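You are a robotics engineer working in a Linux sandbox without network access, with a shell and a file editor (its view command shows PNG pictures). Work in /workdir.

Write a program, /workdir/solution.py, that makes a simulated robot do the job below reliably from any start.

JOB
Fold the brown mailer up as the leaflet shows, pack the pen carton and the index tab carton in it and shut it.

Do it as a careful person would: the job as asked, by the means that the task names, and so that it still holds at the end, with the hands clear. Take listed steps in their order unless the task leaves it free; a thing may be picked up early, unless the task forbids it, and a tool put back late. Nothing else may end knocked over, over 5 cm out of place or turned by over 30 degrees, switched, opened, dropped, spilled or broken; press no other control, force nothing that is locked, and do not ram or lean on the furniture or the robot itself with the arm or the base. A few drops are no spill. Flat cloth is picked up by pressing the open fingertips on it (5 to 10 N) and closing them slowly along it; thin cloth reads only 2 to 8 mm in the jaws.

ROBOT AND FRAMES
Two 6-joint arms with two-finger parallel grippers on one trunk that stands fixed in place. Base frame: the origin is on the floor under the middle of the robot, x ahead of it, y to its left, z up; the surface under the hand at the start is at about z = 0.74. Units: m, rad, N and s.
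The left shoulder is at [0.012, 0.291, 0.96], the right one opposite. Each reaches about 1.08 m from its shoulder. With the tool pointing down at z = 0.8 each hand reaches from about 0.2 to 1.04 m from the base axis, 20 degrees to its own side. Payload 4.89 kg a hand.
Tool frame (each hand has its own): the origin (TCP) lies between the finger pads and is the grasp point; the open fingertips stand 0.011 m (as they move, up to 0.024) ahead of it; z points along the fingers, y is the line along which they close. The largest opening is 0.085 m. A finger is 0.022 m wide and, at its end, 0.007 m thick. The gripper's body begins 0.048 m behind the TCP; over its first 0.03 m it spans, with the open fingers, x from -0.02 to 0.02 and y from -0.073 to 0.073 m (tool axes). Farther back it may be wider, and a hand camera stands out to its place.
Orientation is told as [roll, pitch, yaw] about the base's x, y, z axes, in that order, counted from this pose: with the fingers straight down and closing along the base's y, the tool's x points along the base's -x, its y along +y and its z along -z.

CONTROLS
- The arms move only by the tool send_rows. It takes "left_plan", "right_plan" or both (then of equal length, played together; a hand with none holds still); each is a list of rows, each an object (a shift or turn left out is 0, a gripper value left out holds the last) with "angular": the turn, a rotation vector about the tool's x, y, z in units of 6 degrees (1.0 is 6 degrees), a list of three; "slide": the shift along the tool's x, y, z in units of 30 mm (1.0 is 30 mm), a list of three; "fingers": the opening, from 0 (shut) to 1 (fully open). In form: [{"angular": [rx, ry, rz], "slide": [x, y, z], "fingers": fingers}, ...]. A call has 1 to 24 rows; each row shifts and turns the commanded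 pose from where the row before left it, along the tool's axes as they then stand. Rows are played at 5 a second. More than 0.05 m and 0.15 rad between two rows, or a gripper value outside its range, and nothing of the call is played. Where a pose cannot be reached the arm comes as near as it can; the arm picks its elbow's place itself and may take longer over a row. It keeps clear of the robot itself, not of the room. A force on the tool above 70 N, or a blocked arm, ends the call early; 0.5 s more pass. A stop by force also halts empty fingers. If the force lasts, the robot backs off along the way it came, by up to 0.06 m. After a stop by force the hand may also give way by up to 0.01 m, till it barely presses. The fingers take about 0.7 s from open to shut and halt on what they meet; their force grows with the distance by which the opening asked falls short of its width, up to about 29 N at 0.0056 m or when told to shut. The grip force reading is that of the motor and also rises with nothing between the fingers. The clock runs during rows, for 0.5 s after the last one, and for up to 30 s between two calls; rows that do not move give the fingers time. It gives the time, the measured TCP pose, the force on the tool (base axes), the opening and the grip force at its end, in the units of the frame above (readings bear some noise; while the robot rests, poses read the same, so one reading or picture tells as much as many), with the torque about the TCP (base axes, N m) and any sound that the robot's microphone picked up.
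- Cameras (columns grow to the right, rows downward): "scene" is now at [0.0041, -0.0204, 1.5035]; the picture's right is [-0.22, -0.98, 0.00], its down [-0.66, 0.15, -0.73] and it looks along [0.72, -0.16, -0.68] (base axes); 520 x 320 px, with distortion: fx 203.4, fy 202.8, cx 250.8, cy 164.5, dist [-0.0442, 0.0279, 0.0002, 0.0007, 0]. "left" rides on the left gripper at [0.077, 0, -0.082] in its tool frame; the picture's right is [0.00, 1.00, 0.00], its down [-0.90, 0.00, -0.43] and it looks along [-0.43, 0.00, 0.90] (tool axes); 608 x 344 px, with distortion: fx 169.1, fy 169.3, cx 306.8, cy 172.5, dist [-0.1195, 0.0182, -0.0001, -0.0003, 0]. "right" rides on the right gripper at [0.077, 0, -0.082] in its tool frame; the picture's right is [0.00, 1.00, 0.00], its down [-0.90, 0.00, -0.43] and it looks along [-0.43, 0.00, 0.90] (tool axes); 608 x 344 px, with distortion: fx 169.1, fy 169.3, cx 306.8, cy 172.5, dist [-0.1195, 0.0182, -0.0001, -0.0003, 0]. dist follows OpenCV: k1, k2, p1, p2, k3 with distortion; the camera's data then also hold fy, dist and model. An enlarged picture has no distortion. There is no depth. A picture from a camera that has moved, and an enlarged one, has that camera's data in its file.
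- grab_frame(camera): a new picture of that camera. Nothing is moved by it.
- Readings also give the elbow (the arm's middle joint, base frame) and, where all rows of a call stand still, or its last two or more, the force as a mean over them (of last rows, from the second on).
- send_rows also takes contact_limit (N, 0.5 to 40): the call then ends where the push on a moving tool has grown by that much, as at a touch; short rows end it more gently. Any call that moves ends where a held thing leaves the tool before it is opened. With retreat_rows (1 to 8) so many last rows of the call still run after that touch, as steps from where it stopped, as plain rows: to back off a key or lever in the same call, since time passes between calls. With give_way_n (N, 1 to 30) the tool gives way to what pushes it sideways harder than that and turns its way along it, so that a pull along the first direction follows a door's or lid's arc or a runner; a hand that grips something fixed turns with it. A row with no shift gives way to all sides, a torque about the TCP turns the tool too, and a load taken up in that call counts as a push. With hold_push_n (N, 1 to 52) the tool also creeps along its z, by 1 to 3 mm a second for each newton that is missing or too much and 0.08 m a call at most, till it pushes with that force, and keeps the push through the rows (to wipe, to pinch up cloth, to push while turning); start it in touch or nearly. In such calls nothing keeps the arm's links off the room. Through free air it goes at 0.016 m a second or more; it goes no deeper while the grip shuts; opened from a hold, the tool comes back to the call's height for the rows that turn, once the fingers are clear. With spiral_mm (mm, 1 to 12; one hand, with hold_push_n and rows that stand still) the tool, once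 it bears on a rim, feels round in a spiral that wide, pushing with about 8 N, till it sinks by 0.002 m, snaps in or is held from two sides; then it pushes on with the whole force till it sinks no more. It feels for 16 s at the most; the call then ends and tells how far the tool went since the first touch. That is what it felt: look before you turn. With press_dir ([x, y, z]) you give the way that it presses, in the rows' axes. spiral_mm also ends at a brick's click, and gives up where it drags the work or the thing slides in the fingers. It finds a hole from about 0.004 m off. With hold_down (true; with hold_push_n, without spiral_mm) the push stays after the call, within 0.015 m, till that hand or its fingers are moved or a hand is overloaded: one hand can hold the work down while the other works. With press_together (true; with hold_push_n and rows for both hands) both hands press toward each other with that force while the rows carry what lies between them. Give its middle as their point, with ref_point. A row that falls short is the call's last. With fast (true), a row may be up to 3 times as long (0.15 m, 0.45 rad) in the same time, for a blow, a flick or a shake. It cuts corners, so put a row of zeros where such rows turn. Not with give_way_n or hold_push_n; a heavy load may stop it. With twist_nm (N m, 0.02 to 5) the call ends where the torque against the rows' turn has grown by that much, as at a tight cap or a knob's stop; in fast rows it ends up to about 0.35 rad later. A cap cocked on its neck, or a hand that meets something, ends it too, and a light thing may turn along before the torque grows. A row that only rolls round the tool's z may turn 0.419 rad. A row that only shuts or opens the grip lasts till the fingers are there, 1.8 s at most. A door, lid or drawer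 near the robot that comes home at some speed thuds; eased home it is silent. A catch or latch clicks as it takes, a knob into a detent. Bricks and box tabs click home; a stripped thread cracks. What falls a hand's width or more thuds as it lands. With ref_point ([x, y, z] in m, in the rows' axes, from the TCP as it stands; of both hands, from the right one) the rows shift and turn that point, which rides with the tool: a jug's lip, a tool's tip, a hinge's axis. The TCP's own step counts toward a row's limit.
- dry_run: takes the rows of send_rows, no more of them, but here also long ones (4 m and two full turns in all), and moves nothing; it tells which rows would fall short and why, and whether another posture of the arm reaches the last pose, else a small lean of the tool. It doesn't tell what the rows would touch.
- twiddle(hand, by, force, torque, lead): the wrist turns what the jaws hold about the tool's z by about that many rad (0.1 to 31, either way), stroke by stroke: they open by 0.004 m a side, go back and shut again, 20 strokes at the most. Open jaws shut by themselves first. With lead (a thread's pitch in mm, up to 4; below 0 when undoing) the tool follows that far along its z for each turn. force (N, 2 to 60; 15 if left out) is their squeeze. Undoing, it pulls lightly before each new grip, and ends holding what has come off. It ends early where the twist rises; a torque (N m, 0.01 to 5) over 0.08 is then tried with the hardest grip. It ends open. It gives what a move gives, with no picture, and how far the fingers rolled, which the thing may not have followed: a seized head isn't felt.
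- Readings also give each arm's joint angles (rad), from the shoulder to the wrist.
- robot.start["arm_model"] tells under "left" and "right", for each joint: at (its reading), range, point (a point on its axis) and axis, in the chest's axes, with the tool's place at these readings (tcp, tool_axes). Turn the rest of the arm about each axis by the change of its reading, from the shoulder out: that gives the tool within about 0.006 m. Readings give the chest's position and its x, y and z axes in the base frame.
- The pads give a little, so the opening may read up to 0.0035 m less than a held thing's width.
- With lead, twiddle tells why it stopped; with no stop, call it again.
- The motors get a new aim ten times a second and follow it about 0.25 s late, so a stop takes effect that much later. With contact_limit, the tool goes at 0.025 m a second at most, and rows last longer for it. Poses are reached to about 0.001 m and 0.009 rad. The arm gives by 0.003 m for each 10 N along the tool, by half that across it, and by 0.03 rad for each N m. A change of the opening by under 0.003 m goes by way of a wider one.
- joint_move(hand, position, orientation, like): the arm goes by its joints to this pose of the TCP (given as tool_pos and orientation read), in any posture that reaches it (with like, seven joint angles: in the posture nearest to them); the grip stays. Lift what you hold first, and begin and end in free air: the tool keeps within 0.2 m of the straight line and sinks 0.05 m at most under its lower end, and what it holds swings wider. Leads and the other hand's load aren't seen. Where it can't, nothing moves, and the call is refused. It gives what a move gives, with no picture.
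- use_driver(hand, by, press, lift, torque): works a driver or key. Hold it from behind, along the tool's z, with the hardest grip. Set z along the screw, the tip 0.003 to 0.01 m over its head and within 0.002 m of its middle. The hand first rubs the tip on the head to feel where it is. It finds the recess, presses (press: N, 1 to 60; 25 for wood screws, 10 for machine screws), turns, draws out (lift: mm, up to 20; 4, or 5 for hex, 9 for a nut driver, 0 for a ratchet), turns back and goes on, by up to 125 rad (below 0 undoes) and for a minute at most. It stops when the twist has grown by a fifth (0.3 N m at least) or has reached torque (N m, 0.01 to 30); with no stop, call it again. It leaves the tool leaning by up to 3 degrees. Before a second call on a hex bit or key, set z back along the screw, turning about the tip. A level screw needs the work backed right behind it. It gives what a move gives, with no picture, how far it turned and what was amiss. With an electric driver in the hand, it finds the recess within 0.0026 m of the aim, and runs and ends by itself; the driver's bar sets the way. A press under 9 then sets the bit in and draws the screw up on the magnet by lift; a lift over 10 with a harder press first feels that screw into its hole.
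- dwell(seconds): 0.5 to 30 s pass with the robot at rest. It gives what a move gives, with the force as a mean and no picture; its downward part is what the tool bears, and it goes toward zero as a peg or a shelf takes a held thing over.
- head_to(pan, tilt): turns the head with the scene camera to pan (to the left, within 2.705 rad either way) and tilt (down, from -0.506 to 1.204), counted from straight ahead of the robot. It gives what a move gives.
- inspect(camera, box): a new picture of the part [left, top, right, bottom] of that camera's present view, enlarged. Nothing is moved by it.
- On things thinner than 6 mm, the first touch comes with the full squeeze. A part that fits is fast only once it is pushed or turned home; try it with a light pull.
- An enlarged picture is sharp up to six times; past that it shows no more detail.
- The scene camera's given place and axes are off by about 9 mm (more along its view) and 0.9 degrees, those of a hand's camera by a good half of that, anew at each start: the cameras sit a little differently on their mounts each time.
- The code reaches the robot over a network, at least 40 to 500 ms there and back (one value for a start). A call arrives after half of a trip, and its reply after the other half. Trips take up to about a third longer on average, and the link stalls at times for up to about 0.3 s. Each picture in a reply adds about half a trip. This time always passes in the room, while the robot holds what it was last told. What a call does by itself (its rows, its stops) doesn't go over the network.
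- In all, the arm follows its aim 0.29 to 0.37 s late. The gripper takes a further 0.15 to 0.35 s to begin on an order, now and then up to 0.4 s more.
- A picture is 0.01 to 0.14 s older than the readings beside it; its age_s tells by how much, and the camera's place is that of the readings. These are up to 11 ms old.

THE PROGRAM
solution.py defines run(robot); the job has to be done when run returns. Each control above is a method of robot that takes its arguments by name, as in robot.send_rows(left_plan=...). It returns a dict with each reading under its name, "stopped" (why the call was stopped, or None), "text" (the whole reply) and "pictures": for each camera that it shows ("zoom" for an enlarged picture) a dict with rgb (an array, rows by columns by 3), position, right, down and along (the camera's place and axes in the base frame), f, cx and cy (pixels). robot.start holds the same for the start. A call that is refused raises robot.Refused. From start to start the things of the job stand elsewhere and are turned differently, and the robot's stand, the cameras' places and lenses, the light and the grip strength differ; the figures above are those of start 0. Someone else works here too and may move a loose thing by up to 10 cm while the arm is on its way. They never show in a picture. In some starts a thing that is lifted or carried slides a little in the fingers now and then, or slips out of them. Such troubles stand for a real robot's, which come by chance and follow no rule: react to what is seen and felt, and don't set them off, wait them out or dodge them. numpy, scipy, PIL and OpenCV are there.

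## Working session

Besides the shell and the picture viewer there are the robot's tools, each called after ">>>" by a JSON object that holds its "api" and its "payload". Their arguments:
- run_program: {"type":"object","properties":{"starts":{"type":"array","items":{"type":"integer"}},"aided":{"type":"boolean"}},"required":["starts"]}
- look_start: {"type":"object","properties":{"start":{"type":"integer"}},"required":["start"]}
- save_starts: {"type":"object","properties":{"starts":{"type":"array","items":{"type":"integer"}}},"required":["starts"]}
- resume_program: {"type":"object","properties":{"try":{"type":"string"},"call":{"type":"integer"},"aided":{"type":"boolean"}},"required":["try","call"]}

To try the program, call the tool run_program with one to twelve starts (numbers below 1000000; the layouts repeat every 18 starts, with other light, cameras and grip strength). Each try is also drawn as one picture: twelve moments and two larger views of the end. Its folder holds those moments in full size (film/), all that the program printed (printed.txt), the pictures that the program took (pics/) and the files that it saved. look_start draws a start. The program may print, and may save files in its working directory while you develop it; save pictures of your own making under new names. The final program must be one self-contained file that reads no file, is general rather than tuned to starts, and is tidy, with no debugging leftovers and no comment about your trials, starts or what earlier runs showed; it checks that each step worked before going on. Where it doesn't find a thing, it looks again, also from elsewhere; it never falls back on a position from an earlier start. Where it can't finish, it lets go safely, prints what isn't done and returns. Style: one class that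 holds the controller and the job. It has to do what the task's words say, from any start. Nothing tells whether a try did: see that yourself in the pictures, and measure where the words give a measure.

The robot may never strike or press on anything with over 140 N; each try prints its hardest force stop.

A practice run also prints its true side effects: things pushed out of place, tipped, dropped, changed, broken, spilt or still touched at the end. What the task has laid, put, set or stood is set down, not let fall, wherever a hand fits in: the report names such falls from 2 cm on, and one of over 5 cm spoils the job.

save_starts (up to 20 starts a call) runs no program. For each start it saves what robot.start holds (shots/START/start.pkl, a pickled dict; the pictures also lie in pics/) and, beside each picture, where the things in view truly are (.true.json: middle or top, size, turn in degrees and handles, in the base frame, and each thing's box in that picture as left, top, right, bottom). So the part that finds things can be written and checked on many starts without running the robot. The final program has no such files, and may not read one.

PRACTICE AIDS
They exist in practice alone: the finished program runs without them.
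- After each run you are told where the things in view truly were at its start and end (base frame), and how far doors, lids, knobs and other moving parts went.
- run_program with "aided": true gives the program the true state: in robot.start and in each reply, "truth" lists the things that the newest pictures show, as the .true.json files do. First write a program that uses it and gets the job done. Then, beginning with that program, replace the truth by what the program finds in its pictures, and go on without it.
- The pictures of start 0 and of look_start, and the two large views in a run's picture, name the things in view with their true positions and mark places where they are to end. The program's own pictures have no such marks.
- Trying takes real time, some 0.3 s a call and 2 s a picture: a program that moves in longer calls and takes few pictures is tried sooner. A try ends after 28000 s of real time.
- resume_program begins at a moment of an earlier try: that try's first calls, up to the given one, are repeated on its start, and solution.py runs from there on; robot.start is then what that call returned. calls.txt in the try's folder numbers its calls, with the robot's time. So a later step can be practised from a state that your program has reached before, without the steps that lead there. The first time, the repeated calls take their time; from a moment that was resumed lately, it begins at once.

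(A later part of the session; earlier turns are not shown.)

```bash
cd /workdir && ls && sed -n 1,270p src/d_job.py
```

```text
log.txt
my
pics
runs
shots
solution.py
solution_044.py
solution_050.py
solution_058.py
solution_066.py
solution_070.py
src
src_bak40
src_bak42
src_bak43
src_bak49
src_bak50
src_bak58
src_bak63
src_bak66
src_bak70
start0
    # ------------------------------------------------------------------------ making room

    def room(self, *things):
        """The distance of each cell of the map from the clutter and from these things."""
        taken = [footprint(thing, self.state[thing]) for thing in things]
        return distances_to(np.any([self.clutter, *taken], axis=0))

    def station(self, step):
        inset, leeway, reach, yaw = STATIONS[step]
        x = self.edge + inset
        least_y = shoulder(LEFT)[1] - np.sqrt(reach ** 2 - (x - shoulder(LEFT)[0]) ** 2)
        return {"x": x, "y": max(self.right_end + leeway, least_y), "yaw": yaw}

    def next_shove(self, state):
        """The states through which to bring the flat mailer nearer to the table's edge.

        Also gives the fingertip's poses if that is a push on its rim, which turns it.
        """
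        goal = self.station("pinching")
        turn = wrap(goal["yaw"] - state["yaw"])
        shift = np.array([goal["x"] - state["x"], goal["y"] - state["y"], 0])
        if abs(turn) > 14 and "back" not in state:
            shift, push = self.best_push(state, turn, balance_point(goal) + [40, 0, 0])
            if not shift.any():
                return push
        elif abs(shift[0]) < 13 and -60 < shift[1] < 20:
            return [], None
        shift = shift * min(1, 120 / np.linalg.norm(shift))
        return [moved(state, share * shift) for share in np.linspace(0, 1, 5)], None

    def best_push(self, state, turn, target):
        """A push that turns the mailer safely, and the shift that the mailer needs before it."""
        room, choices = self.room(PENS, TABS), []
        places = table_grid([110, 150, 190], [260, 320, 380]) + [self.edge, self.right_end, 0]
        for shift in [np.zeros(3), *(places.reshape(-1, 3) - balance_point(state))]:
            spare = 15 + 12 * shift.any()
            for contact, most in product(PUSH_SPOTS, (60, 30)):
                angle = np.clip(turn, -most, most)
                states, fingers = turning_push(moved(state, shift), contact, angle)
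                tips = np.array([pose.tcp for pose in fingers])
                reach = min(reach_to_spare(RIGHT, shifted(pose, 60 * UP)) for pose in fingers[::2])
                leeway = min(reach, tips[:, 0].min() - self.edge, on_map(room, tips).min() - 25,
                             *[balance_point(step)[0] - self.edge - 60 for step in states[2::2]])
                brushing = max(0, 10 - on_map(room, rims(MAILER, states[-1])[0]).min())
                cost = (50 * max(0, spare - leeway) + 25 * brushing - 4 * abs(angle)
                        + 80 * shift.any() + np.linalg.norm(shift) / 2
                        + np.linalg.norm(balance_point(states[-1]) - target))
                choices.append((cost, shift, (states, fingers)))
        return min(choices, key=lambda choice: choice[0])[1:]

    def clear_the_way(self):
        """Put the cartons aside where the mailer will pass over their places."""
        way = [self.state[MAILER]]
        while len(way) < 80 and (states := self.next_shove(way[-1])[0]):
            way += states
        way += [self.station(RIGHT) | {"yaw": yaw} for yaw in (-106, -95, -84)]
        swept = distances_to(np.any([footprint(MAILER, state) for state in way], axis=0)) < 12
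        for carton in CARTON_SIZE:
            if np.any(swept & footprint(carton, self.state[carton])):
                self.insist(f"the {carton} is still in the way", self.park, carton, swept)

    def free_spot(self, carton, taken, turns):
        """The nearest place for a carton that is clear of taken cells and handy to reach."""
        other = TABS if carton == PENS else PENS
        taken = taken | footprint(other, self.state[other], 12) | (MAP_X < self.edge + 15)[:, None]
        spots = table_grid(MAP_X[::2], MAP_Y[MAP_Y > self.right_end + 490][::2]).reshape(-1, 3)
        cramped = np.maximum(0, 115 - on_map(self.room(), spots))
        far = np.maximum(0, np.linalg.norm((spots - shoulder(RIGHT))[:, :2], axis=1) - HANDY_REACH)
        cost = np.linalg.norm(spots - self.middle(carton), axis=1) + cramped ** 2 + far ** 2
        choices = []
        for turn in turns:
            yaw = self.state[carton]["yaw"] + turn
            rim = spots[:, None] + rims(carton, {"x": 0, "y": 0, "yaw": yaw})[0]
            near = np.maximum(0, 12 - on_map(distances_to(taken), rim)).sum(axis=1)
            best = np.argmin(cost + 5 * near)
            choices.append((cost[best] + 5 * near[best] + abs(turn) / 3, *spots[best, :2], yaw))
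        return dict(zip(("x", "y", "yaw"), min(choices)[1:]))

    def bring_to_edge(self):
        """Slide the flat mailer till its front wall overhangs, where a hand can pinch it."""
        for _ in range(20):
            self.locate(MAILER)
            states, fingers = self.next_shove(self.state[MAILER])
            if not states:
                return
            if fingers:
                self.push_round(states, fingers)
            else:
                balance = BALANCE * cos(states[0].get("back", 0))
                self.drag(MAILER, self.spot(*balance + CARD * UP), states[-1])
        raise RuntimeError("the mailer won't slide to the table's edge")

    def push_round(self, states, fingers):
        """Turn the flat mailer by a push on its rim, as far as it goes without resistance."""
        self.move(RIGHT, *self.over(RIGHT, shifted(fingers[0], 12 * UP), 85))
        self.move(RIGHT, *slowly(6, *fingers[:2]), *slowly(14, *fingers[2:]),
                  wary=True, contact_limit=15)
        misses = [np.linalg.norm(pose.tcp - self.aim[RIGHT].tcp) for pose in fingers[1:-1]]
        self.state[MAILER] = states[np.argmin(misses)]
        self.move(RIGHT, self.drawn_back(RIGHT, 60))

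    def drag(self, thing, spot, goal):
        """Draw a thing toward a goal with a fingertip pressed on a spot; it slips a little."""
        shift = np.array([goal["x"], goal["y"], 0]) - self.middle(thing) * [1, 1, 0]
        heading = heading_of(spot - shoulder(RIGHT))
        for lean in (0, 12, 24, 36):
            start = tips_at(spot, leaning(heading, lean, heading), edge=np.sign(lean))
            if reach_to_spare(RIGHT, shifted(start, 50 * UP)) > 15:
                break
        end = shifted(start, 1.2 * shift - 2.5 * UP)
        self.move(RIGHT, *self.over(RIGHT, shifted(start, 10 * UP), 85))
        self.move(RIGHT, *slowly(5, shifted(start, -2.5 * UP)), *slowly(12, end), wary=True)
        self.move(RIGHT, shifted(self.aim[RIGHT], 60 * UP))
        self.state[thing] = moved(self.state[thing], 0.9 * shift)

    # ------------------------------------------------------------------------ the cartons

    def grasp_of(self, carton, across):
        """The best grasp of a carton's width, or `across` its length, and its leeway."""
        state, width = self.state[carton], CARTON_SIZE[carton][not across]
        hindered = "back" in self.state[MAILER] and not self.is_inside(carton)
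        room = self.room(MAILER) if hindered else self.room()
        choices = []
        for roll in wrap(state["yaw"] + 90 * across + np.array([0, 180])):
            pose = tips_at(np.array([state["x"], state["y"], TABLE + GRASP_HEIGHT]),
                           leaning(0, 0, roll), width)._replace(gap=min(FULL_GAP, width + 18))
            body = pose.tcp + np.array([[0, 50, 0], [0, -50, 0], [75, 0, 0]]) @ pose.axes.T
            leeway = min(on_map(room, body).min() - 30, 155 - abs(roll), 25 - abs(roll - 25) / 20,
                         reach_to_spare(RIGHT, shifted(pose, 80 * UP)) - 10)
            choices.append((pose, leeway))
        return max(choices, key=lambda choice: choice[1])

    def pick(self, carton, across):
        """Take a carton from the table in the right hand, without lifting it yet."""
        for _ in range(10):
            grasp, leeway = self.grasp_of(carton, across)
            if leeway < 0:
                self.locate(carton)
                goal = self.free_spot(carton, footprint(MAILER, self.state[MAILER]), [0])
                self.drag(carton, self.middle(carton) + UP * CARTON_HEIGHT / 2, goal)
                self.locate(carton)
                continue
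            self.move(RIGHT, *self.over(RIGHT, shifted(grasp, 45 * UP), 90))
            if self.locate(carton) > 12:
                continue
            grasp, _ = self.grasp_of(carton, across)
            self.move(RIGHT, shifted(grasp, 18 * UP))
            if self.move(RIGHT, *slowly(5, grasp), wary=True, contact_limit=8):
                if abs(self.grip(RIGHT, 0) - CARTON_SIZE[carton][not across]) < 5:
                    return
                self.grip(RIGHT, grasp.gap)
            self.move(RIGHT, shifted(grasp, 45 * UP))
            self.locate(carton)
        raise RuntimeError(f"the {carton} can't be picked up")

    def park(self, carton, taken):
        self.pick(carton, across=False)
        held, goal = self.aim[RIGHT], self.free_spot(carton, taken, range(-90, 90, 30))
        roll = lean_and_roll(held.axes)[2] + goal["yaw"] - self.state[carton]["yaw"]
        down = Pose(np.array([goal["x"], goal["y"], held.tcp[2] + 0.5]),
                    leaning(0, 0, 25 + wrap(roll - 25, 180)), 0)
        way = self.over(RIGHT, shifted(down, 10 * UP), held.tcp[2] - TABLE + 30)
        if self.move(RIGHT, *slowly(30, *way), wary=True):
            self.move(RIGHT, *slowly(4, down), wary=True, contact_limit=5)
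            self.state[carton] = goal
        self.grip(RIGHT, CARTON_SIZE[carton][1] + 18)
        self.move(RIGHT, self.drawn_back(RIGHT, 60))
        self.locate(carton)
        return np.linalg.norm((self.middle(carton) - down.tcp)[:2]) < 20

    def over_tray(self):
        return self.tips((0, -30, 105), -UP, FRONT)

    def look_into_tray(self, carton):
        self.locate(MAILER, LID_DOUBT)
        if not self.recognise(carton, self.last_views):
            self.locate(carton)

    def in_tray(self, carton):
        """The X and Y of a carton's middle."""
        origin, axes = frames(MAILER, self.state[MAILER])["base"]
        return (self.middle(carton) - origin) @ axes[:, :2]

    def is_inside(self, carton):
        return all(abs(self.in_tray(carton)) + np.divide(CARTON_SIZE[carton], 2) < INSIDE + 4)

    def slot(self, carton, back=0):
        """The pose in which the right hand lets a carton go in the tray."""
        if carton == TABS:
            y = (self.in_tray(PENS)[1] - CARTON_SIZE[PENS][1] / 2 - INSIDE[1]) / 2
            pose = self.tips((0, y, CARD + GRASP_HEIGHT), -UP, FRONT, CARTON_SIZE[TABS][0],
                             back=back)
        else:
            # Only when leaning forward does the gripper fit between the front wall and the lid.
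            pose = self.tips((0, 16, 21), (0, sin(14), -cos(14)), (1, 0, 0), CARTON_SIZE[PENS][1],
                             back=back)
        return pose._replace(gap=0)

    def in_hand(self, carton):
        """The state of a carton that lies in the right hand as it was gripped for packing."""
        pose, across = self.measured(RIGHT), carton == TABS
        ahead = tips_ahead(CARTON_SIZE[carton][not across]) + GRASP_HEIGHT - CARTON_HEIGHT / 2
        x, y, z = pose.tcp + ahead * pose.axes[:, 2]
        axes = Rotation.from_matrix(pose.axes @ FINGERS_DOWN @ turned(UP * 90 * across))
        return dict(zip(("roll", "pitch", "yaw"), axes.as_euler("xyz", degrees=True)),
                    x=x, y=y, z=z - TABLE - CARTON_HEIGHT / 2)

    def holds_carton(self):
        return self.measured(RIGHT).gap > 30

    def lower(self, carton):
        """See how far a carton has slid in the jaws and lower it; False if it catches on a rim."""
        self.locate(MAILER, LID_DOUBT)
        if not self.holds_carton():
            return True
        self.state[carton] = self.in_hand(carton)
        gripped, down = self.middle(carton), self.slot(carton)
        self.recognise(carton, self.last_views, {"z": 3, "roll": 4, "pitch": 4}, span=0)
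        sideways, _, along = down.axes.T
        down = shifted(down, sideways * (sideways @ (gripped - self.middle(carton))))
        above, near = shifted(down, -LIFT * along), shifted(down, -25 * along)
        self.move(RIGHT, above, near, *slowly(8, down), wary=True, contact_limit=6)
        if not self.holds_carton():
            return True
        if self.measured(RIGHT).tcp[2] > down.tcp[2] + 12:
            return not self.move(RIGHT, above, wary=True)
        if carton == TABS:
            # Against the pen carton, it leaves room for the tuck flap behind the front wall.
            snug = shifted(self.aim[RIGHT], self.direction(0, 7, 1))
            self.move(RIGHT, *slowly(3, snug), wary=True)
        return True

    def pack(self, carton):
        """Lay the pen carton along the back wall, or the index tab carton in front of it."""
        across, way = carton == TABS, [self.slot(carton, LIFT)]
        if not self.is_inside(carton):
            way.insert(0, shifted(way[0], self.direction(-240, 0, 0)))
            outlook = way[0]._replace(gap=FULL_GAP, axes=FINGERS_DOWN)
            self.move(RIGHT, *self.over(RIGHT, outlook, 120))
            self.locate(carton)
        self.pick(carton, across)
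        if self.move(RIGHT, *slowly(30, self.drawn_back(RIGHT, 35), *way), wary=True):
            self.insist(f"the {carton} won't go in", self.lower, carton)
        slipped = not self.holds_carton()
        self.state[carton] = self.in_hand(carton) | {"z": CARD, "roll": 0, "pitch": 0}
        self.grip(RIGHT, CARTON_SIZE[carton][not across] + 5)
        self.move(RIGHT, *slowly(15, self.drawn_back(RIGHT, 90)))
        self.look_into_tray(carton)
        if not self.is_inside(carton):
            self.state[carton]["z"] = 0
            return False
        return not (slipped and carton == TABS and self.in_tray(TABS)[1] < -15)

    def push_pens_back(self):
        def finger(y, z, lean=6):
            return self.tips((0, y, z), (0, -sin(lean), -cos(lean)), FRONT, edge=-1)

        x, y = self.in_tray(PENS)
        start = max(y - 34, -29)
        self.move(RIGHT, finger(start + 8, 90), *slowly(25, finger(start, 29)))
        if self.move(RIGHT, *slowly(5, finger(start, 9)), wary=True, contact_limit=6):
            self.move(RIGHT, *slowly(5, finger(8, 9, 0), finger(8, 9, 0), finger(-3, 9, 0)))
            x, y, _ = self.spot(x, INSIDE[1] - CARTON_SIZE[PENS][1] / 2, 0)
            self.state[PENS] |= {"x": x, "y": y}
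        self.move(RIGHT, self.over_tray())
        self.look_into_tray(PENS)
        return self.in_tray(PENS)[1] > 25

    # ------------------------------------------------------------------------ poses at the mailer
```

```bash
cd /workdir && cat src/a_head.py src/c_motion.py
```

```text
"""Fold the brown mailer, pack the pen carton and the index tab carton in it, and shut it.

Lengths are in mm and angles in degrees; they are converted where the robot is called.
The mailer's own frame lies under the middle of its base: X runs along the front wall to
the right, Y toward the lid and Z up. A `side` is +1 for the right and -1 for the left, and
names a half of the mailer as well as the hand that works on it.
"""
import re
from collections import namedtuple
from contextlib import suppress
from itertools import groupby, product

import cv2
import numpy as np
from scipy.spatial.transform import Rotation

LEFT, RIGHT = -1, 1
NAME = {LEFT: "left", RIGHT: "right"}
UP = np.array([0.0, 0.0, 1.0])
FRONT = np.array([0.0, -1.0, 0.0])
TABLE = 740.0
ATTEMPTS = 4


# ---------------------------------------------------------------------------- geometry

def sin(angle):
    return np.sin(np.radians(angle))


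def cos(angle):
    return np.cos(np.radians(angle))


def wrap(angle, period=360):
    return (angle + period / 2) % period - period / 2


def unit(v):
    v = np.asarray(v, float)
    return v / np.maximum(np.linalg.norm(v, axis=-1, keepdims=True), 1e-9)


def heading_of(v):
    return np.degrees(np.arctan2(v[1], v[0]))


def grid(xs, ys):
    return np.stack(np.meshgrid(xs, ys, [0.0], indexing="ij"), -1)[:, :, 0]


def turned(rotvec):
    return Rotation.from_rotvec(np.asarray(rotvec, float), degrees=True).as_matrix()


def angle_between(a, b):
    return np.degrees(Rotation.from_matrix(a.T @ b).magnitude())


# ---------------------------------------------------------------------------- the robot

Pose = namedtuple("Pose", "tcp axes gap step", defaults=(45,))
FINGERS_DOWN = np.diag([-1.0, 1.0, -1.0])
FULL_GAP = 85
MOST_ROWS = 24
PAD_WIDTH, PAD_DEPTH = 22, 6.5
HAND_CAMERA = np.array([77.0, 0.0, -82.0])


def tool_axes(along, camera):
    """Tool axes with the fingers along one direction and the camera toward another."""
    z = unit(along)
    x = unit(camera - z * np.dot(camera, z))
    return np.column_stack([x, np.cross(z, x), z])


def lean_and_roll(axes):
    """Split tool axes into a lean from the vertical (two parts) and a roll of the wrist."""
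    z = axes[:, 2]
    lean = unit(np.cross(-UP, z)) * np.degrees(np.arccos(np.clip(-z[2], -1, 1)))
    rest = turned(-lean) @ axes @ FINGERS_DOWN
    return np.array([lean[0], lean[1], heading_of(rest[:, 0])])


def leaned_and_rolled(parts):
    return turned([parts[0], parts[1], 0]) @ turned(UP * parts[2]) @ FINGERS_DOWN


def leaning(heading, lean, roll):
    """Tool axes with the fingers leaning from straight down toward a heading."""
    return leaned_and_rolled([lean * sin(heading), -lean * cos(heading), roll])


def tips_ahead(gap):
    return np.sqrt(57.5 ** 2 - (gap / 2 - 5.7) ** 2) - 33.4


def tips_at(point, axes, gap=0, edge=0, pad=0, back=0):
    """The pose that has the middle between the fingertips `back` short of a point.

    With `edge` or `pad` at +1 or -1 it is instead their edge at that end of the tool's x,
    or the face of the pad at that end of its y.
    """
    offset = [edge * PAD_WIDTH / 2, pad * gap / 2, tips_ahead(gap) + back]
    return Pose(point - axes @ offset, axes, gap)


def shifted(pose, by):
    return pose._replace(tcp=pose.tcp + by, step=45)


def slowly(step, *poses):
    """The same poses, to be reached in rows no longer than `step`."""
    return [pose._replace(step=step) for pose in poses]


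def viewing(target, distance, heading, lean, roll):
    """A pose that leans toward a heading and has a target in its camera's clear view."""
    axes = leaning(heading, lean, roll)
    sight = np.array([-sin(10), 0, cos(10)])
    return Pose(target - axes @ (HAND_CAMERA + distance * sight), axes, FULL_GAP)


def shoulder(side):
    return np.array([60.0, -420.0 * side, 960.0])


def reach_to_spare(side, pose):
    """How much farther the arm could stretch at a pose; below zero if it can't take it."""
    mirror = np.diag([1.0, side, 1.0])
    x, y, z = (mirror @ pose.axes @ mirror).T
    wrist = mirror @ (pose.tcp - shoulder(side)) - 242 * z
    pan = np.arctan2(wrist[1], wrist[0]) - np.arcsin(min(1, 134 / np.hypot(*wrist[:2])))
    across = np.array([-np.sin(pan), np.cos(pan), 0])
    link = unit(np.cross(z, across))
    if abs(z @ across) > 0.92 or abs(np.arctan2(y @ link, -x @ link)) > 2.9:
        return -100.0
    return 817 - np.linalg.norm(wrist - 100 * link - 134 * across)


# The part of the table that both arms reach well, and poses from which to look over it.
WORK_AREA = np.array([820.0, -300.0, TABLE])
HANDY_REACH = 850
OUTLOOKS = [{RIGHT: viewing(WORK_AREA - [0, 40, 0], *right),
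             LEFT: viewing(WORK_AREA + [0, 60, 0], *left)}
            for right, left in [((430, 0, 0, 0), (560, -60, 38, -60)),
                                ((340, 90, 32, -90), (430, -40, 35, 50)),
                                ((340, 0, 30, 60), (520, -70, 50, 100))]]
ASIDE = viewing(WORK_AREA - [60, 0, 0], 600, -55, 52, 90)

# Where the mailer lies for each step: how far in from the table's front edge, how far at
# least from its right end, how far at most from the left shoulder, and its yaw.
STATIONS = {"pinching": (22, 285, 980, -97), RIGHT: (30, 285, 966, -106),
            LEFT: (30, 285, 966, -72), "packing": (75, 145, 1300, -90),
            "closing": (55, 260, 885, -90)}


# ---------------------------------------------------------------------------- the job

class MailerJob:
    """The controller of both arms, and the steps of the job."""

    def __init__(self, robot):
        self.robot = robot
        self.reply = robot.start
        self.aim = {side: self.measured(side) for side in NAME}
        self.working = RIGHT
        self.clicks = 0
        self.overview = view_of("scene", robot.start["pictures"]["scene"])
        self.card_tint = dict.fromkeys(MOUNT_DOUBT, 0)
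        self.mounts = {}
        self.last_views = []
        self.state = {}
        self.edge = self.right_end = None
        self.clutter = None

    # ------------------------------------------------------------------------ moving

    def measured(self, side):
        name = NAME[side]
        axes = Rotation.from_euler("xyz", self.reply[name + "_orientation"]).as_matrix()
        return Pose(1000 * np.array(self.reply[name + "_tool_pos"]), axes @ FINGERS_DOWN,
                    1000 * self.reply[name + "_gripper_width"])

    def force(self, side):
        return np.linalg.norm(self.reply[NAME[side] + "_force"])

    def rebase(self, side):
        """Count further steps from where the hand really is."""
        self.aim[side] = self.measured(side)._replace(gap=self.aim[side].gap)

    def rows_along(self, side, waypoints):
        rows, here = [], self.aim[side]
        for goal in waypoints:
            first, last = lean_and_roll(here.axes), lean_and_roll(goal.axes)
            way = [leaned_and_rolled(parts) for parts in np.linspace(first, last, 9)]
            turn = 8 * max(map(angle_between, way, way[1:]))
            count = int(max(np.linalg.norm(goal.tcp - here.tcp) / goal.step, turn / 8.2)) + 1
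            rows += [Pose(here.tcp + share * (goal.tcp - here.tcp),
                          leaned_and_rolled(first + share * (last - first)), goal.gap)
                     for share in np.arange(1, count + 1) / count]
            here = goal
        return rows

    def send(self, rows, **limit):
        plans = {}
        for side, poses in rows.items():
            plan = plans[NAME[side] + "_plan"] = []
            for pose in poses:
                last = self.aim[side]
                turn = Rotation.from_matrix(last.axes.T @ pose.axes).as_rotvec(degrees=True)
                plan.append({"slide": (last.axes.T @ (pose.tcp - last.tcp) / 30).round(6).tolist(),
                             "angular": (turn / 6).round(6).tolist(),
                             "fingers": float(np.clip(pose.gap / FULL_GAP, 0, 1))})
                self.aim[side], self.working = pose, side
        self.note(self.robot.send_rows(**plans, **limit))

    def note(self, reply):
        self.reply = reply
        for line in reply["text"].splitlines():
            if line.startswith("heard"):
                self.clicks += line.count("click")

    def move_both(self, ways, wary=False, **limit):
        """Lead the hands through their waypoints.

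        A wary move ends at any stop, as at a touch or a lost load, and returns False.
        Others go on after a stop that only says that a flap has sprung out of the jaws.
        """
        stops = 0
        while ways:
            rows = {side: self.rows_along(side, way) for side, way in ways.items()}
            count = max(map(len, rows.values()))
            rows = {side: way + way[-1:] * (count - len(way)) for side, way in rows.items()}
            done = min(count, MOST_ROWS)
            self.send({side: way[:done] for side, way in rows.items()}, **limit)
            stop = self.reply["stopped"]
            if stop:
                # A stop relaxes both arms, so a hand that holds something down presses anew.
                for side in NAME:
                    rows.setdefault(side, [self.aim[side]] * count)
                    self.rebase(side)
                if wary:
                    return False
                stops += 1
                self.check("left the tool" in stop and stops < 5, stop)
                row = re.search(r"row (\d+)", stop)
                done = max(int(row.group(1)) - 2, 0) if row else done - 1
            for side in rows:
                short = np.linalg.norm(self.measured(side).tcp - self.aim[side].tcp)
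                if self.force(side) < 2.5 or short > 8 + 0.8 * self.force(side):
                    self.rebase(side)
                    self.check(short < 50, f"the {NAME[side]} arm doesn't reach")
            ways = {side: way[done:] for side, way in rows.items() if done < count}
        return True

    def move(self, side, *waypoints, **how):
        """Each change of pace begins a new call, which takes up the arm's error so far."""
        return all(self.move_both({side: list(stretch)}, **how)
                   for _, stretch in groupby(waypoints, lambda pose: pose.step))

    def grip(self, side, gap):
        """Open or shut the jaws; returns the gap that they reach."""
        self.move(side, self.aim[side]._replace(gap=gap))
        return self.measured(side).gap

    def drawn_back(self, side, distance):
        return shifted(self.aim[side], -distance * self.aim[side].axes[:, 2])

    def over(self, side, pose, height):
        """Waypoints to a pose that cross the table with the TCP at a height, or higher."""
        ends = [self.aim[side], pose]
        return [shifted(end, UP * max(0, TABLE + height - end.tcp[2])) for end in ends] + [pose]

    def wait(self, seconds):
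        self.note(self.robot.dwell(seconds=seconds))

    def check(self, condition, otherwise):
        if not condition:
            raise RuntimeError(otherwise)

    def insist(self, otherwise, attempt, *arguments):
        """Make an attempt till it tells that it has worked, or give up."""
        self.check(any(attempt(*arguments) for _ in range(ATTEMPTS)), otherwise)

    def give_up(self):
        """Let go with the working hand first, so that folds spring back on a held mailer."""
        for side in (self.working, -self.working):
            with suppress(RuntimeError, self.robot.Refused):
                self.rebase(side)
                here = self.measured(side)
                if here.gap > self.aim[side].gap + 35:
                    down = shifted(self.aim[side], (TABLE - here.tcp[2]) * UP)
                    self.move(side, *slowly(10, down), wary=True, contact_limit=5)
                if here.gap > 1.5:
                    self.grip(side, min(here.gap + 20, FULL_GAP))
                self.move(side, *slowly(10, self.drawn_back(side, 100)), wary=True)

    # ------------------------------------------------------------------------ looking

    def views(self, middle, radius):
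        """Pictures from both hands, and from the head an enlarged one round a point."""
        self.wait(0.5)
        half = radius * self.overview.focal / np.linalg.norm(middle - self.overview.place)
        half[1] *= 0.62
        size = np.array(self.overview.tint.shape[1::-1])
        centre = np.clip(project(self.overview, middle), half, size - half)
        box = [int(value) for value in (*(centre - half), *(centre + half))]
        pictures = {name: self.robot.grab_frame(camera=name)["pictures"][name]
                    for name in NAME.values()}
        pictures["scene"] = self.robot.inspect(camera="scene", box=box)["pictures"]["zoom"]
        self.last_views = [self.corrected(view_of(*item)) for item in pictures.items()]
        return self.last_views

    def corrected(self, view):
        tint = view.tint - np.float32(self.card_tint[view.camera])
        return remounted(view, self.mounts)._replace(tint=tint)

    def look_round(self, sides):
        """Views of the work area, from one outlook of the hands after another."""
        for outlook in OUTLOOKS:
            poses = {side: outlook[side]._replace(gap=self.aim[side].gap) for side in sides}
            self.move_both({side: self.over(side, pose, 260) for side, pose in poses.items()})
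            yield self.views(WORK_AREA, 520)

    def survey(self):
        """Find the flat mailer, calibrate the cameras on it, find the cartons, map the table."""
        for _ in range(ATTEMPTS):
            self.card_tint, self.mounts = dict.fromkeys(MOUNT_DOUBT, 0), {}
            views = sum(self.look_round(NAME), [])
            if self.calibrate(views):
                break
        else:
            raise RuntimeError("the flat mailer isn't to be seen")
        views = [self.corrected(view) for view in views]
        for carton in CARTON_SIZE:
            self.state[carton] = ANYWHERE
            if not self.recognise(carton, views[:3], span=400):
                self.search(carton)
        self.map_table(views)

    def map_table(self, views):
        """Find the table's front edge, its right end, and what stands on it or beside it."""
        self.edge = np.median([front_edge(view) for view in views if view.camera == "right"])
        bare = np.sum([bare_table(view) for view in views], axis=0) >= 2
        bare[MAP_X < self.edge + 10] = True
        covered = np.any([footprint(*item, 25) for item in self.state.items()], axis=0)
        other = np.uint8(~bare & ~covered)
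        self.clutter = cv2.morphologyEx(other, cv2.MORPH_OPEN, np.ones((3, 3))) > 0
        strip = abs(MAP_X - self.edge - 230) < 200
        in_sight = np.sum(~covered[strip], axis=0)
        beyond = self.clutter[strip].sum(axis=0) > np.maximum(6, in_sight / 2)
        self.right_end = MAP_Y[beyond & (MAP_Y < self.state[MAILER]["y"])].max(initial=MAP_Y[0])
        self.clutter[np.ix_(strip, MAP_Y <= self.right_end)] = True

    def calibrate(self, views):
        above = next(view for view in views if view.camera == "right")
        tints = tint_at(above, WORK_AREA + grid(np.arange(-120, 240, 10), np.arange(-210, 440, 10)))
        table = np.median(tints[tints[:, 0] < np.median(tints[:, 0])], axis=0)
        above = above._replace(tint=above.tint - np.float32(table + CARD_OVER_TABLE))
        state = scan(MAILER, ANYWHERE, [above], 330, np.arange(-180, 180, 8))
        state = fit(MAILER, state, [above], PLACE_DOUBT).state
        origin, axes = frames(MAILER, state)["base"]
        card = origin + grid(np.arange(-60, 61, 10), np.arange(-80, 240, 10)) @ axes.T
        doubt = dict(PLACE_DOUBT)
        for camera, errors in MOUNT_DOUBT.items():
            tints = [tint_at(view, card) for view in views if view.camera == camera]
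            self.card_tint[camera] = np.median(np.vstack(tints), axis=0)
            doubt |= {(camera, i): error for i, error in enumerate(errors)}
        result = fit(MAILER, state, [self.corrected(view) for view in views], doubt)
        self.mounts = dict(result.state)
        self.state[MAILER] = {name: self.mounts.pop(name) for name in PLACE_DOUBT}
        return len(result.matched) > 0.5 * len(result.expected)

    def recognise(self, thing, views, folds=None, span=130):
        """Update a thing's place, and those of its folds that are in doubt, if views show it."""
        guess, doubt = self.state[thing], PLACE_DOUBT | (folds or {})
        others = [guess | {name: guess[name] + way * off}
                  for name, off in (folds or {}).items() for way in (-1.2, 1.2) if off >= 10]
        best = max((fit(thing, state, views, doubt) for state in [guess, *others]),
                   key=lambda result: len(result.matched))
        if span and len(best.matched) < 0.7 * len(best.expected):
            turns = np.arange(-48, 49, 8) if thing == MAILER else np.arange(-90, 90, 15)
            other = fit(thing, scan(thing, guess, views, span, turns), views, doubt)
            if len(other.matched) > 1.1 * len(best.matched):
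                best = other
        seen = len(best.matched) >= max(15, 0.3 * len(best.expected))
        if seen:
            self.state[thing] = best.state
        return seen

    def look(self, thing, folds=None, span=130):
        views = self.views(self.middle(thing) + 50 * UP, 380 if thing == MAILER else 240)
        return self.recognise(thing, views, folds, span)

    def track(self, folds=None):
        """Refine the state of the mailer while a hand holds it in its place."""
        return self.look(MAILER, LID_DOUBT | (folds or {}), span=0)

    def confirm(self, *rivals):
        """Whether the mailer's folds stand; they give way to rivals that suit the views better."""
        def gain(folds):
            total = 0
            for view in self.last_views:
                change = silhouette(MAILER, state | folds, view) - silhouette(MAILER, state, view)
                total += np.sum(likeness(MAILER, view) * change - 0.15 * abs(change))
            return total

        state = self.state[MAILER]
        best = max({}, *rivals, key=gain)
        state |= best
        return not best

    def search(self, thing, folds=None):
        found = any(self.recognise(thing, views, folds, 400) for views in self.look_round([RIGHT]))
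        self.check(found, f"the {thing} isn't to be seen")

    def locate(self, thing, folds=None):
        """Look for a thing that no hand holds; returns how far from its last place it is."""
        before = self.middle(thing)
        if not self.look(thing, folds):
            self.search(thing, folds)
        return np.linalg.norm(self.middle(thing) - before)

    def middle(self, thing):
        return frames(thing, self.state[thing])["base"][0]
```

```bash
cd /workdir && ls runs | tail -30; ls runs/070_start73 runs/070_start73/film; cat runs/070_start73/calls.txt | cut -c1-200 | tail -130
```

```text
066_start49
066_start50
066_start51
066_start52
066_start53
066_start54
066_start55
066_start56
066_start57
066_start65
067_start58
067_start59
067_start60
067_start61
067_start63
067_start64
068_start60
069_start60
070_start71
070_start72
070_start73
070_start74
070_start75
070_start76
070_start77
070_start78
070_start79
070_start80
070_start81
070_start82
runs/070_start73:
calls.txt
film
film.png
pics
printed.txt
solution.py

runs/070_start73/film:
00_0s.png
01_32s.png
02_48s.png
03_84s.png
04_103s.png
05_133s.png
06_162s.png
07_215s.png
08_254s.png
09_318s.png
10_373s.png
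11_456s.png
197 348.0 s inspect
198 352.5 s send_rows
199 353.6 s dwell
200 353.7 s grab_frame
201 354.0 s grab_frame
202 354.2 s inspect
203 355.4 s dwell
204 355.5 s grab_frame
205 355.7 s grab_frame
206 355.9 s inspect
207 359.0 s send_rows
208 360.3 s send_rows
209 365.5 s send_rows
210 367.5 s send_rows
211 368.6 s dwell
212 368.8 s grab_frame
213 368.9 s grab_frame
214 369.1 s inspect
215 372.9 s send_rows
216 374.0 s dwell
217 374.1 s grab_frame
218 374.3 s grab_frame
219 374.5 s inspect
220 375.6 s send_rows
221 377.3 s send_rows
222 378.4 s send_rows
223 379.5 s dwell
224 379.6 s grab_frame
225 379.8 s grab_frame
226 380.0 s inspect
227 381.4 s send_rows
228 382.6 s dwell
229 382.7 s grab_frame
230 382.9 s grab_frame
231 383.1 s inspect
232 384.1 s send_rows
233 385.9 s send_rows
234 386.8 s send_rows
235 388.0 s dwell
236 388.1 s grab_frame
237 388.3 s grab_frame
238 388.4 s inspect
239 389.9 s send_rows
240 391.1 s dwell
241 391.2 s grab_frame
242 391.4 s grab_frame
243 391.5 s inspect
244 392.6 s send_rows
245 394.3 s send_rows
246 395.2 s send_rows
247 396.4 s dwell
248 396.5 s grab_frame
249 396.6 s grab_frame
250 396.8 s inspect
251 398.3 s send_rows
252 399.4 s dwell
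253 399.6 s grab_frame
254 399.7 s grab_frame
255 399.9 s inspect
256 401.0 s send_rows
257 402.7 s send_rows
258 403.6 s send_rows
259 404.8 s dwell
260 404.9 s grab_frame
261 405.1 s grab_frame
262 405.2 s inspect
263 406.7 s send_rows
264 407.9 s dwell
265 408.0 s grab_frame
266 408.1 s grab_frame
267 408.3 s inspect
268 409.5 s send_rows
269 411.1 s send_rows
270 412.1 s send_rows
271 413.2 s dwell
272 413.3 s grab_frame
273 413.5 s grab_frame
274 413.7 s inspect
275 415.2 s send_rows
276 416.3 s dwell
277 416.4 s grab_frame
278 416.6 s grab_frame
279 416.8 s inspect
280 417.8 s send_rows
281 419.5 s send_rows
282 420.5 s send_rows
283 421.6 s dwell
284 421.7 s grab_frame
285 421.9 s grab_frame
286 422.1 s inspect
287 423.6 s send_rows
288 424.7 s dwell
289 424.8 s grab_frame
290 425.0 s grab_frame
291 425.2 s inspect
292 426.3 s send_rows
293 427.9 s send_rows
294 428.9 s send_rows
295 430.0 s dwell
296 430.1 s grab_frame
297 430.3 s grab_frame
298 430.5 s inspect
299 432.1 s send_rows
300 433.2 s dwell
301 433.4 s grab_frame
302 433.6 s grab_frame
303 433.7 s inspect
304 434.9 s send_rows
305 436.6 s send_rows
306 437.5 s send_rows
307 438.6 s dwell
308 438.8 s grab_frame
309 438.9 s grab_frame
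310 439.1 s inspect
311 440.6 s send_rows
312 441.7 s dwell
313 441.9 s grab_frame
314 442.1 s grab_frame
315 442.2 s inspect
316 443.3 s send_rows
317 445.0 s send_rows
318 445.9 s send_rows
319 447.1 s dwell
320 447.2 s grab_frame
321 447.4 s grab_frame
322 447.5 s inspect
323 449.0 s send_rows
324 451.9 s send_rows
325 452.9 s send_rows
326 455.9 s send_rows
```

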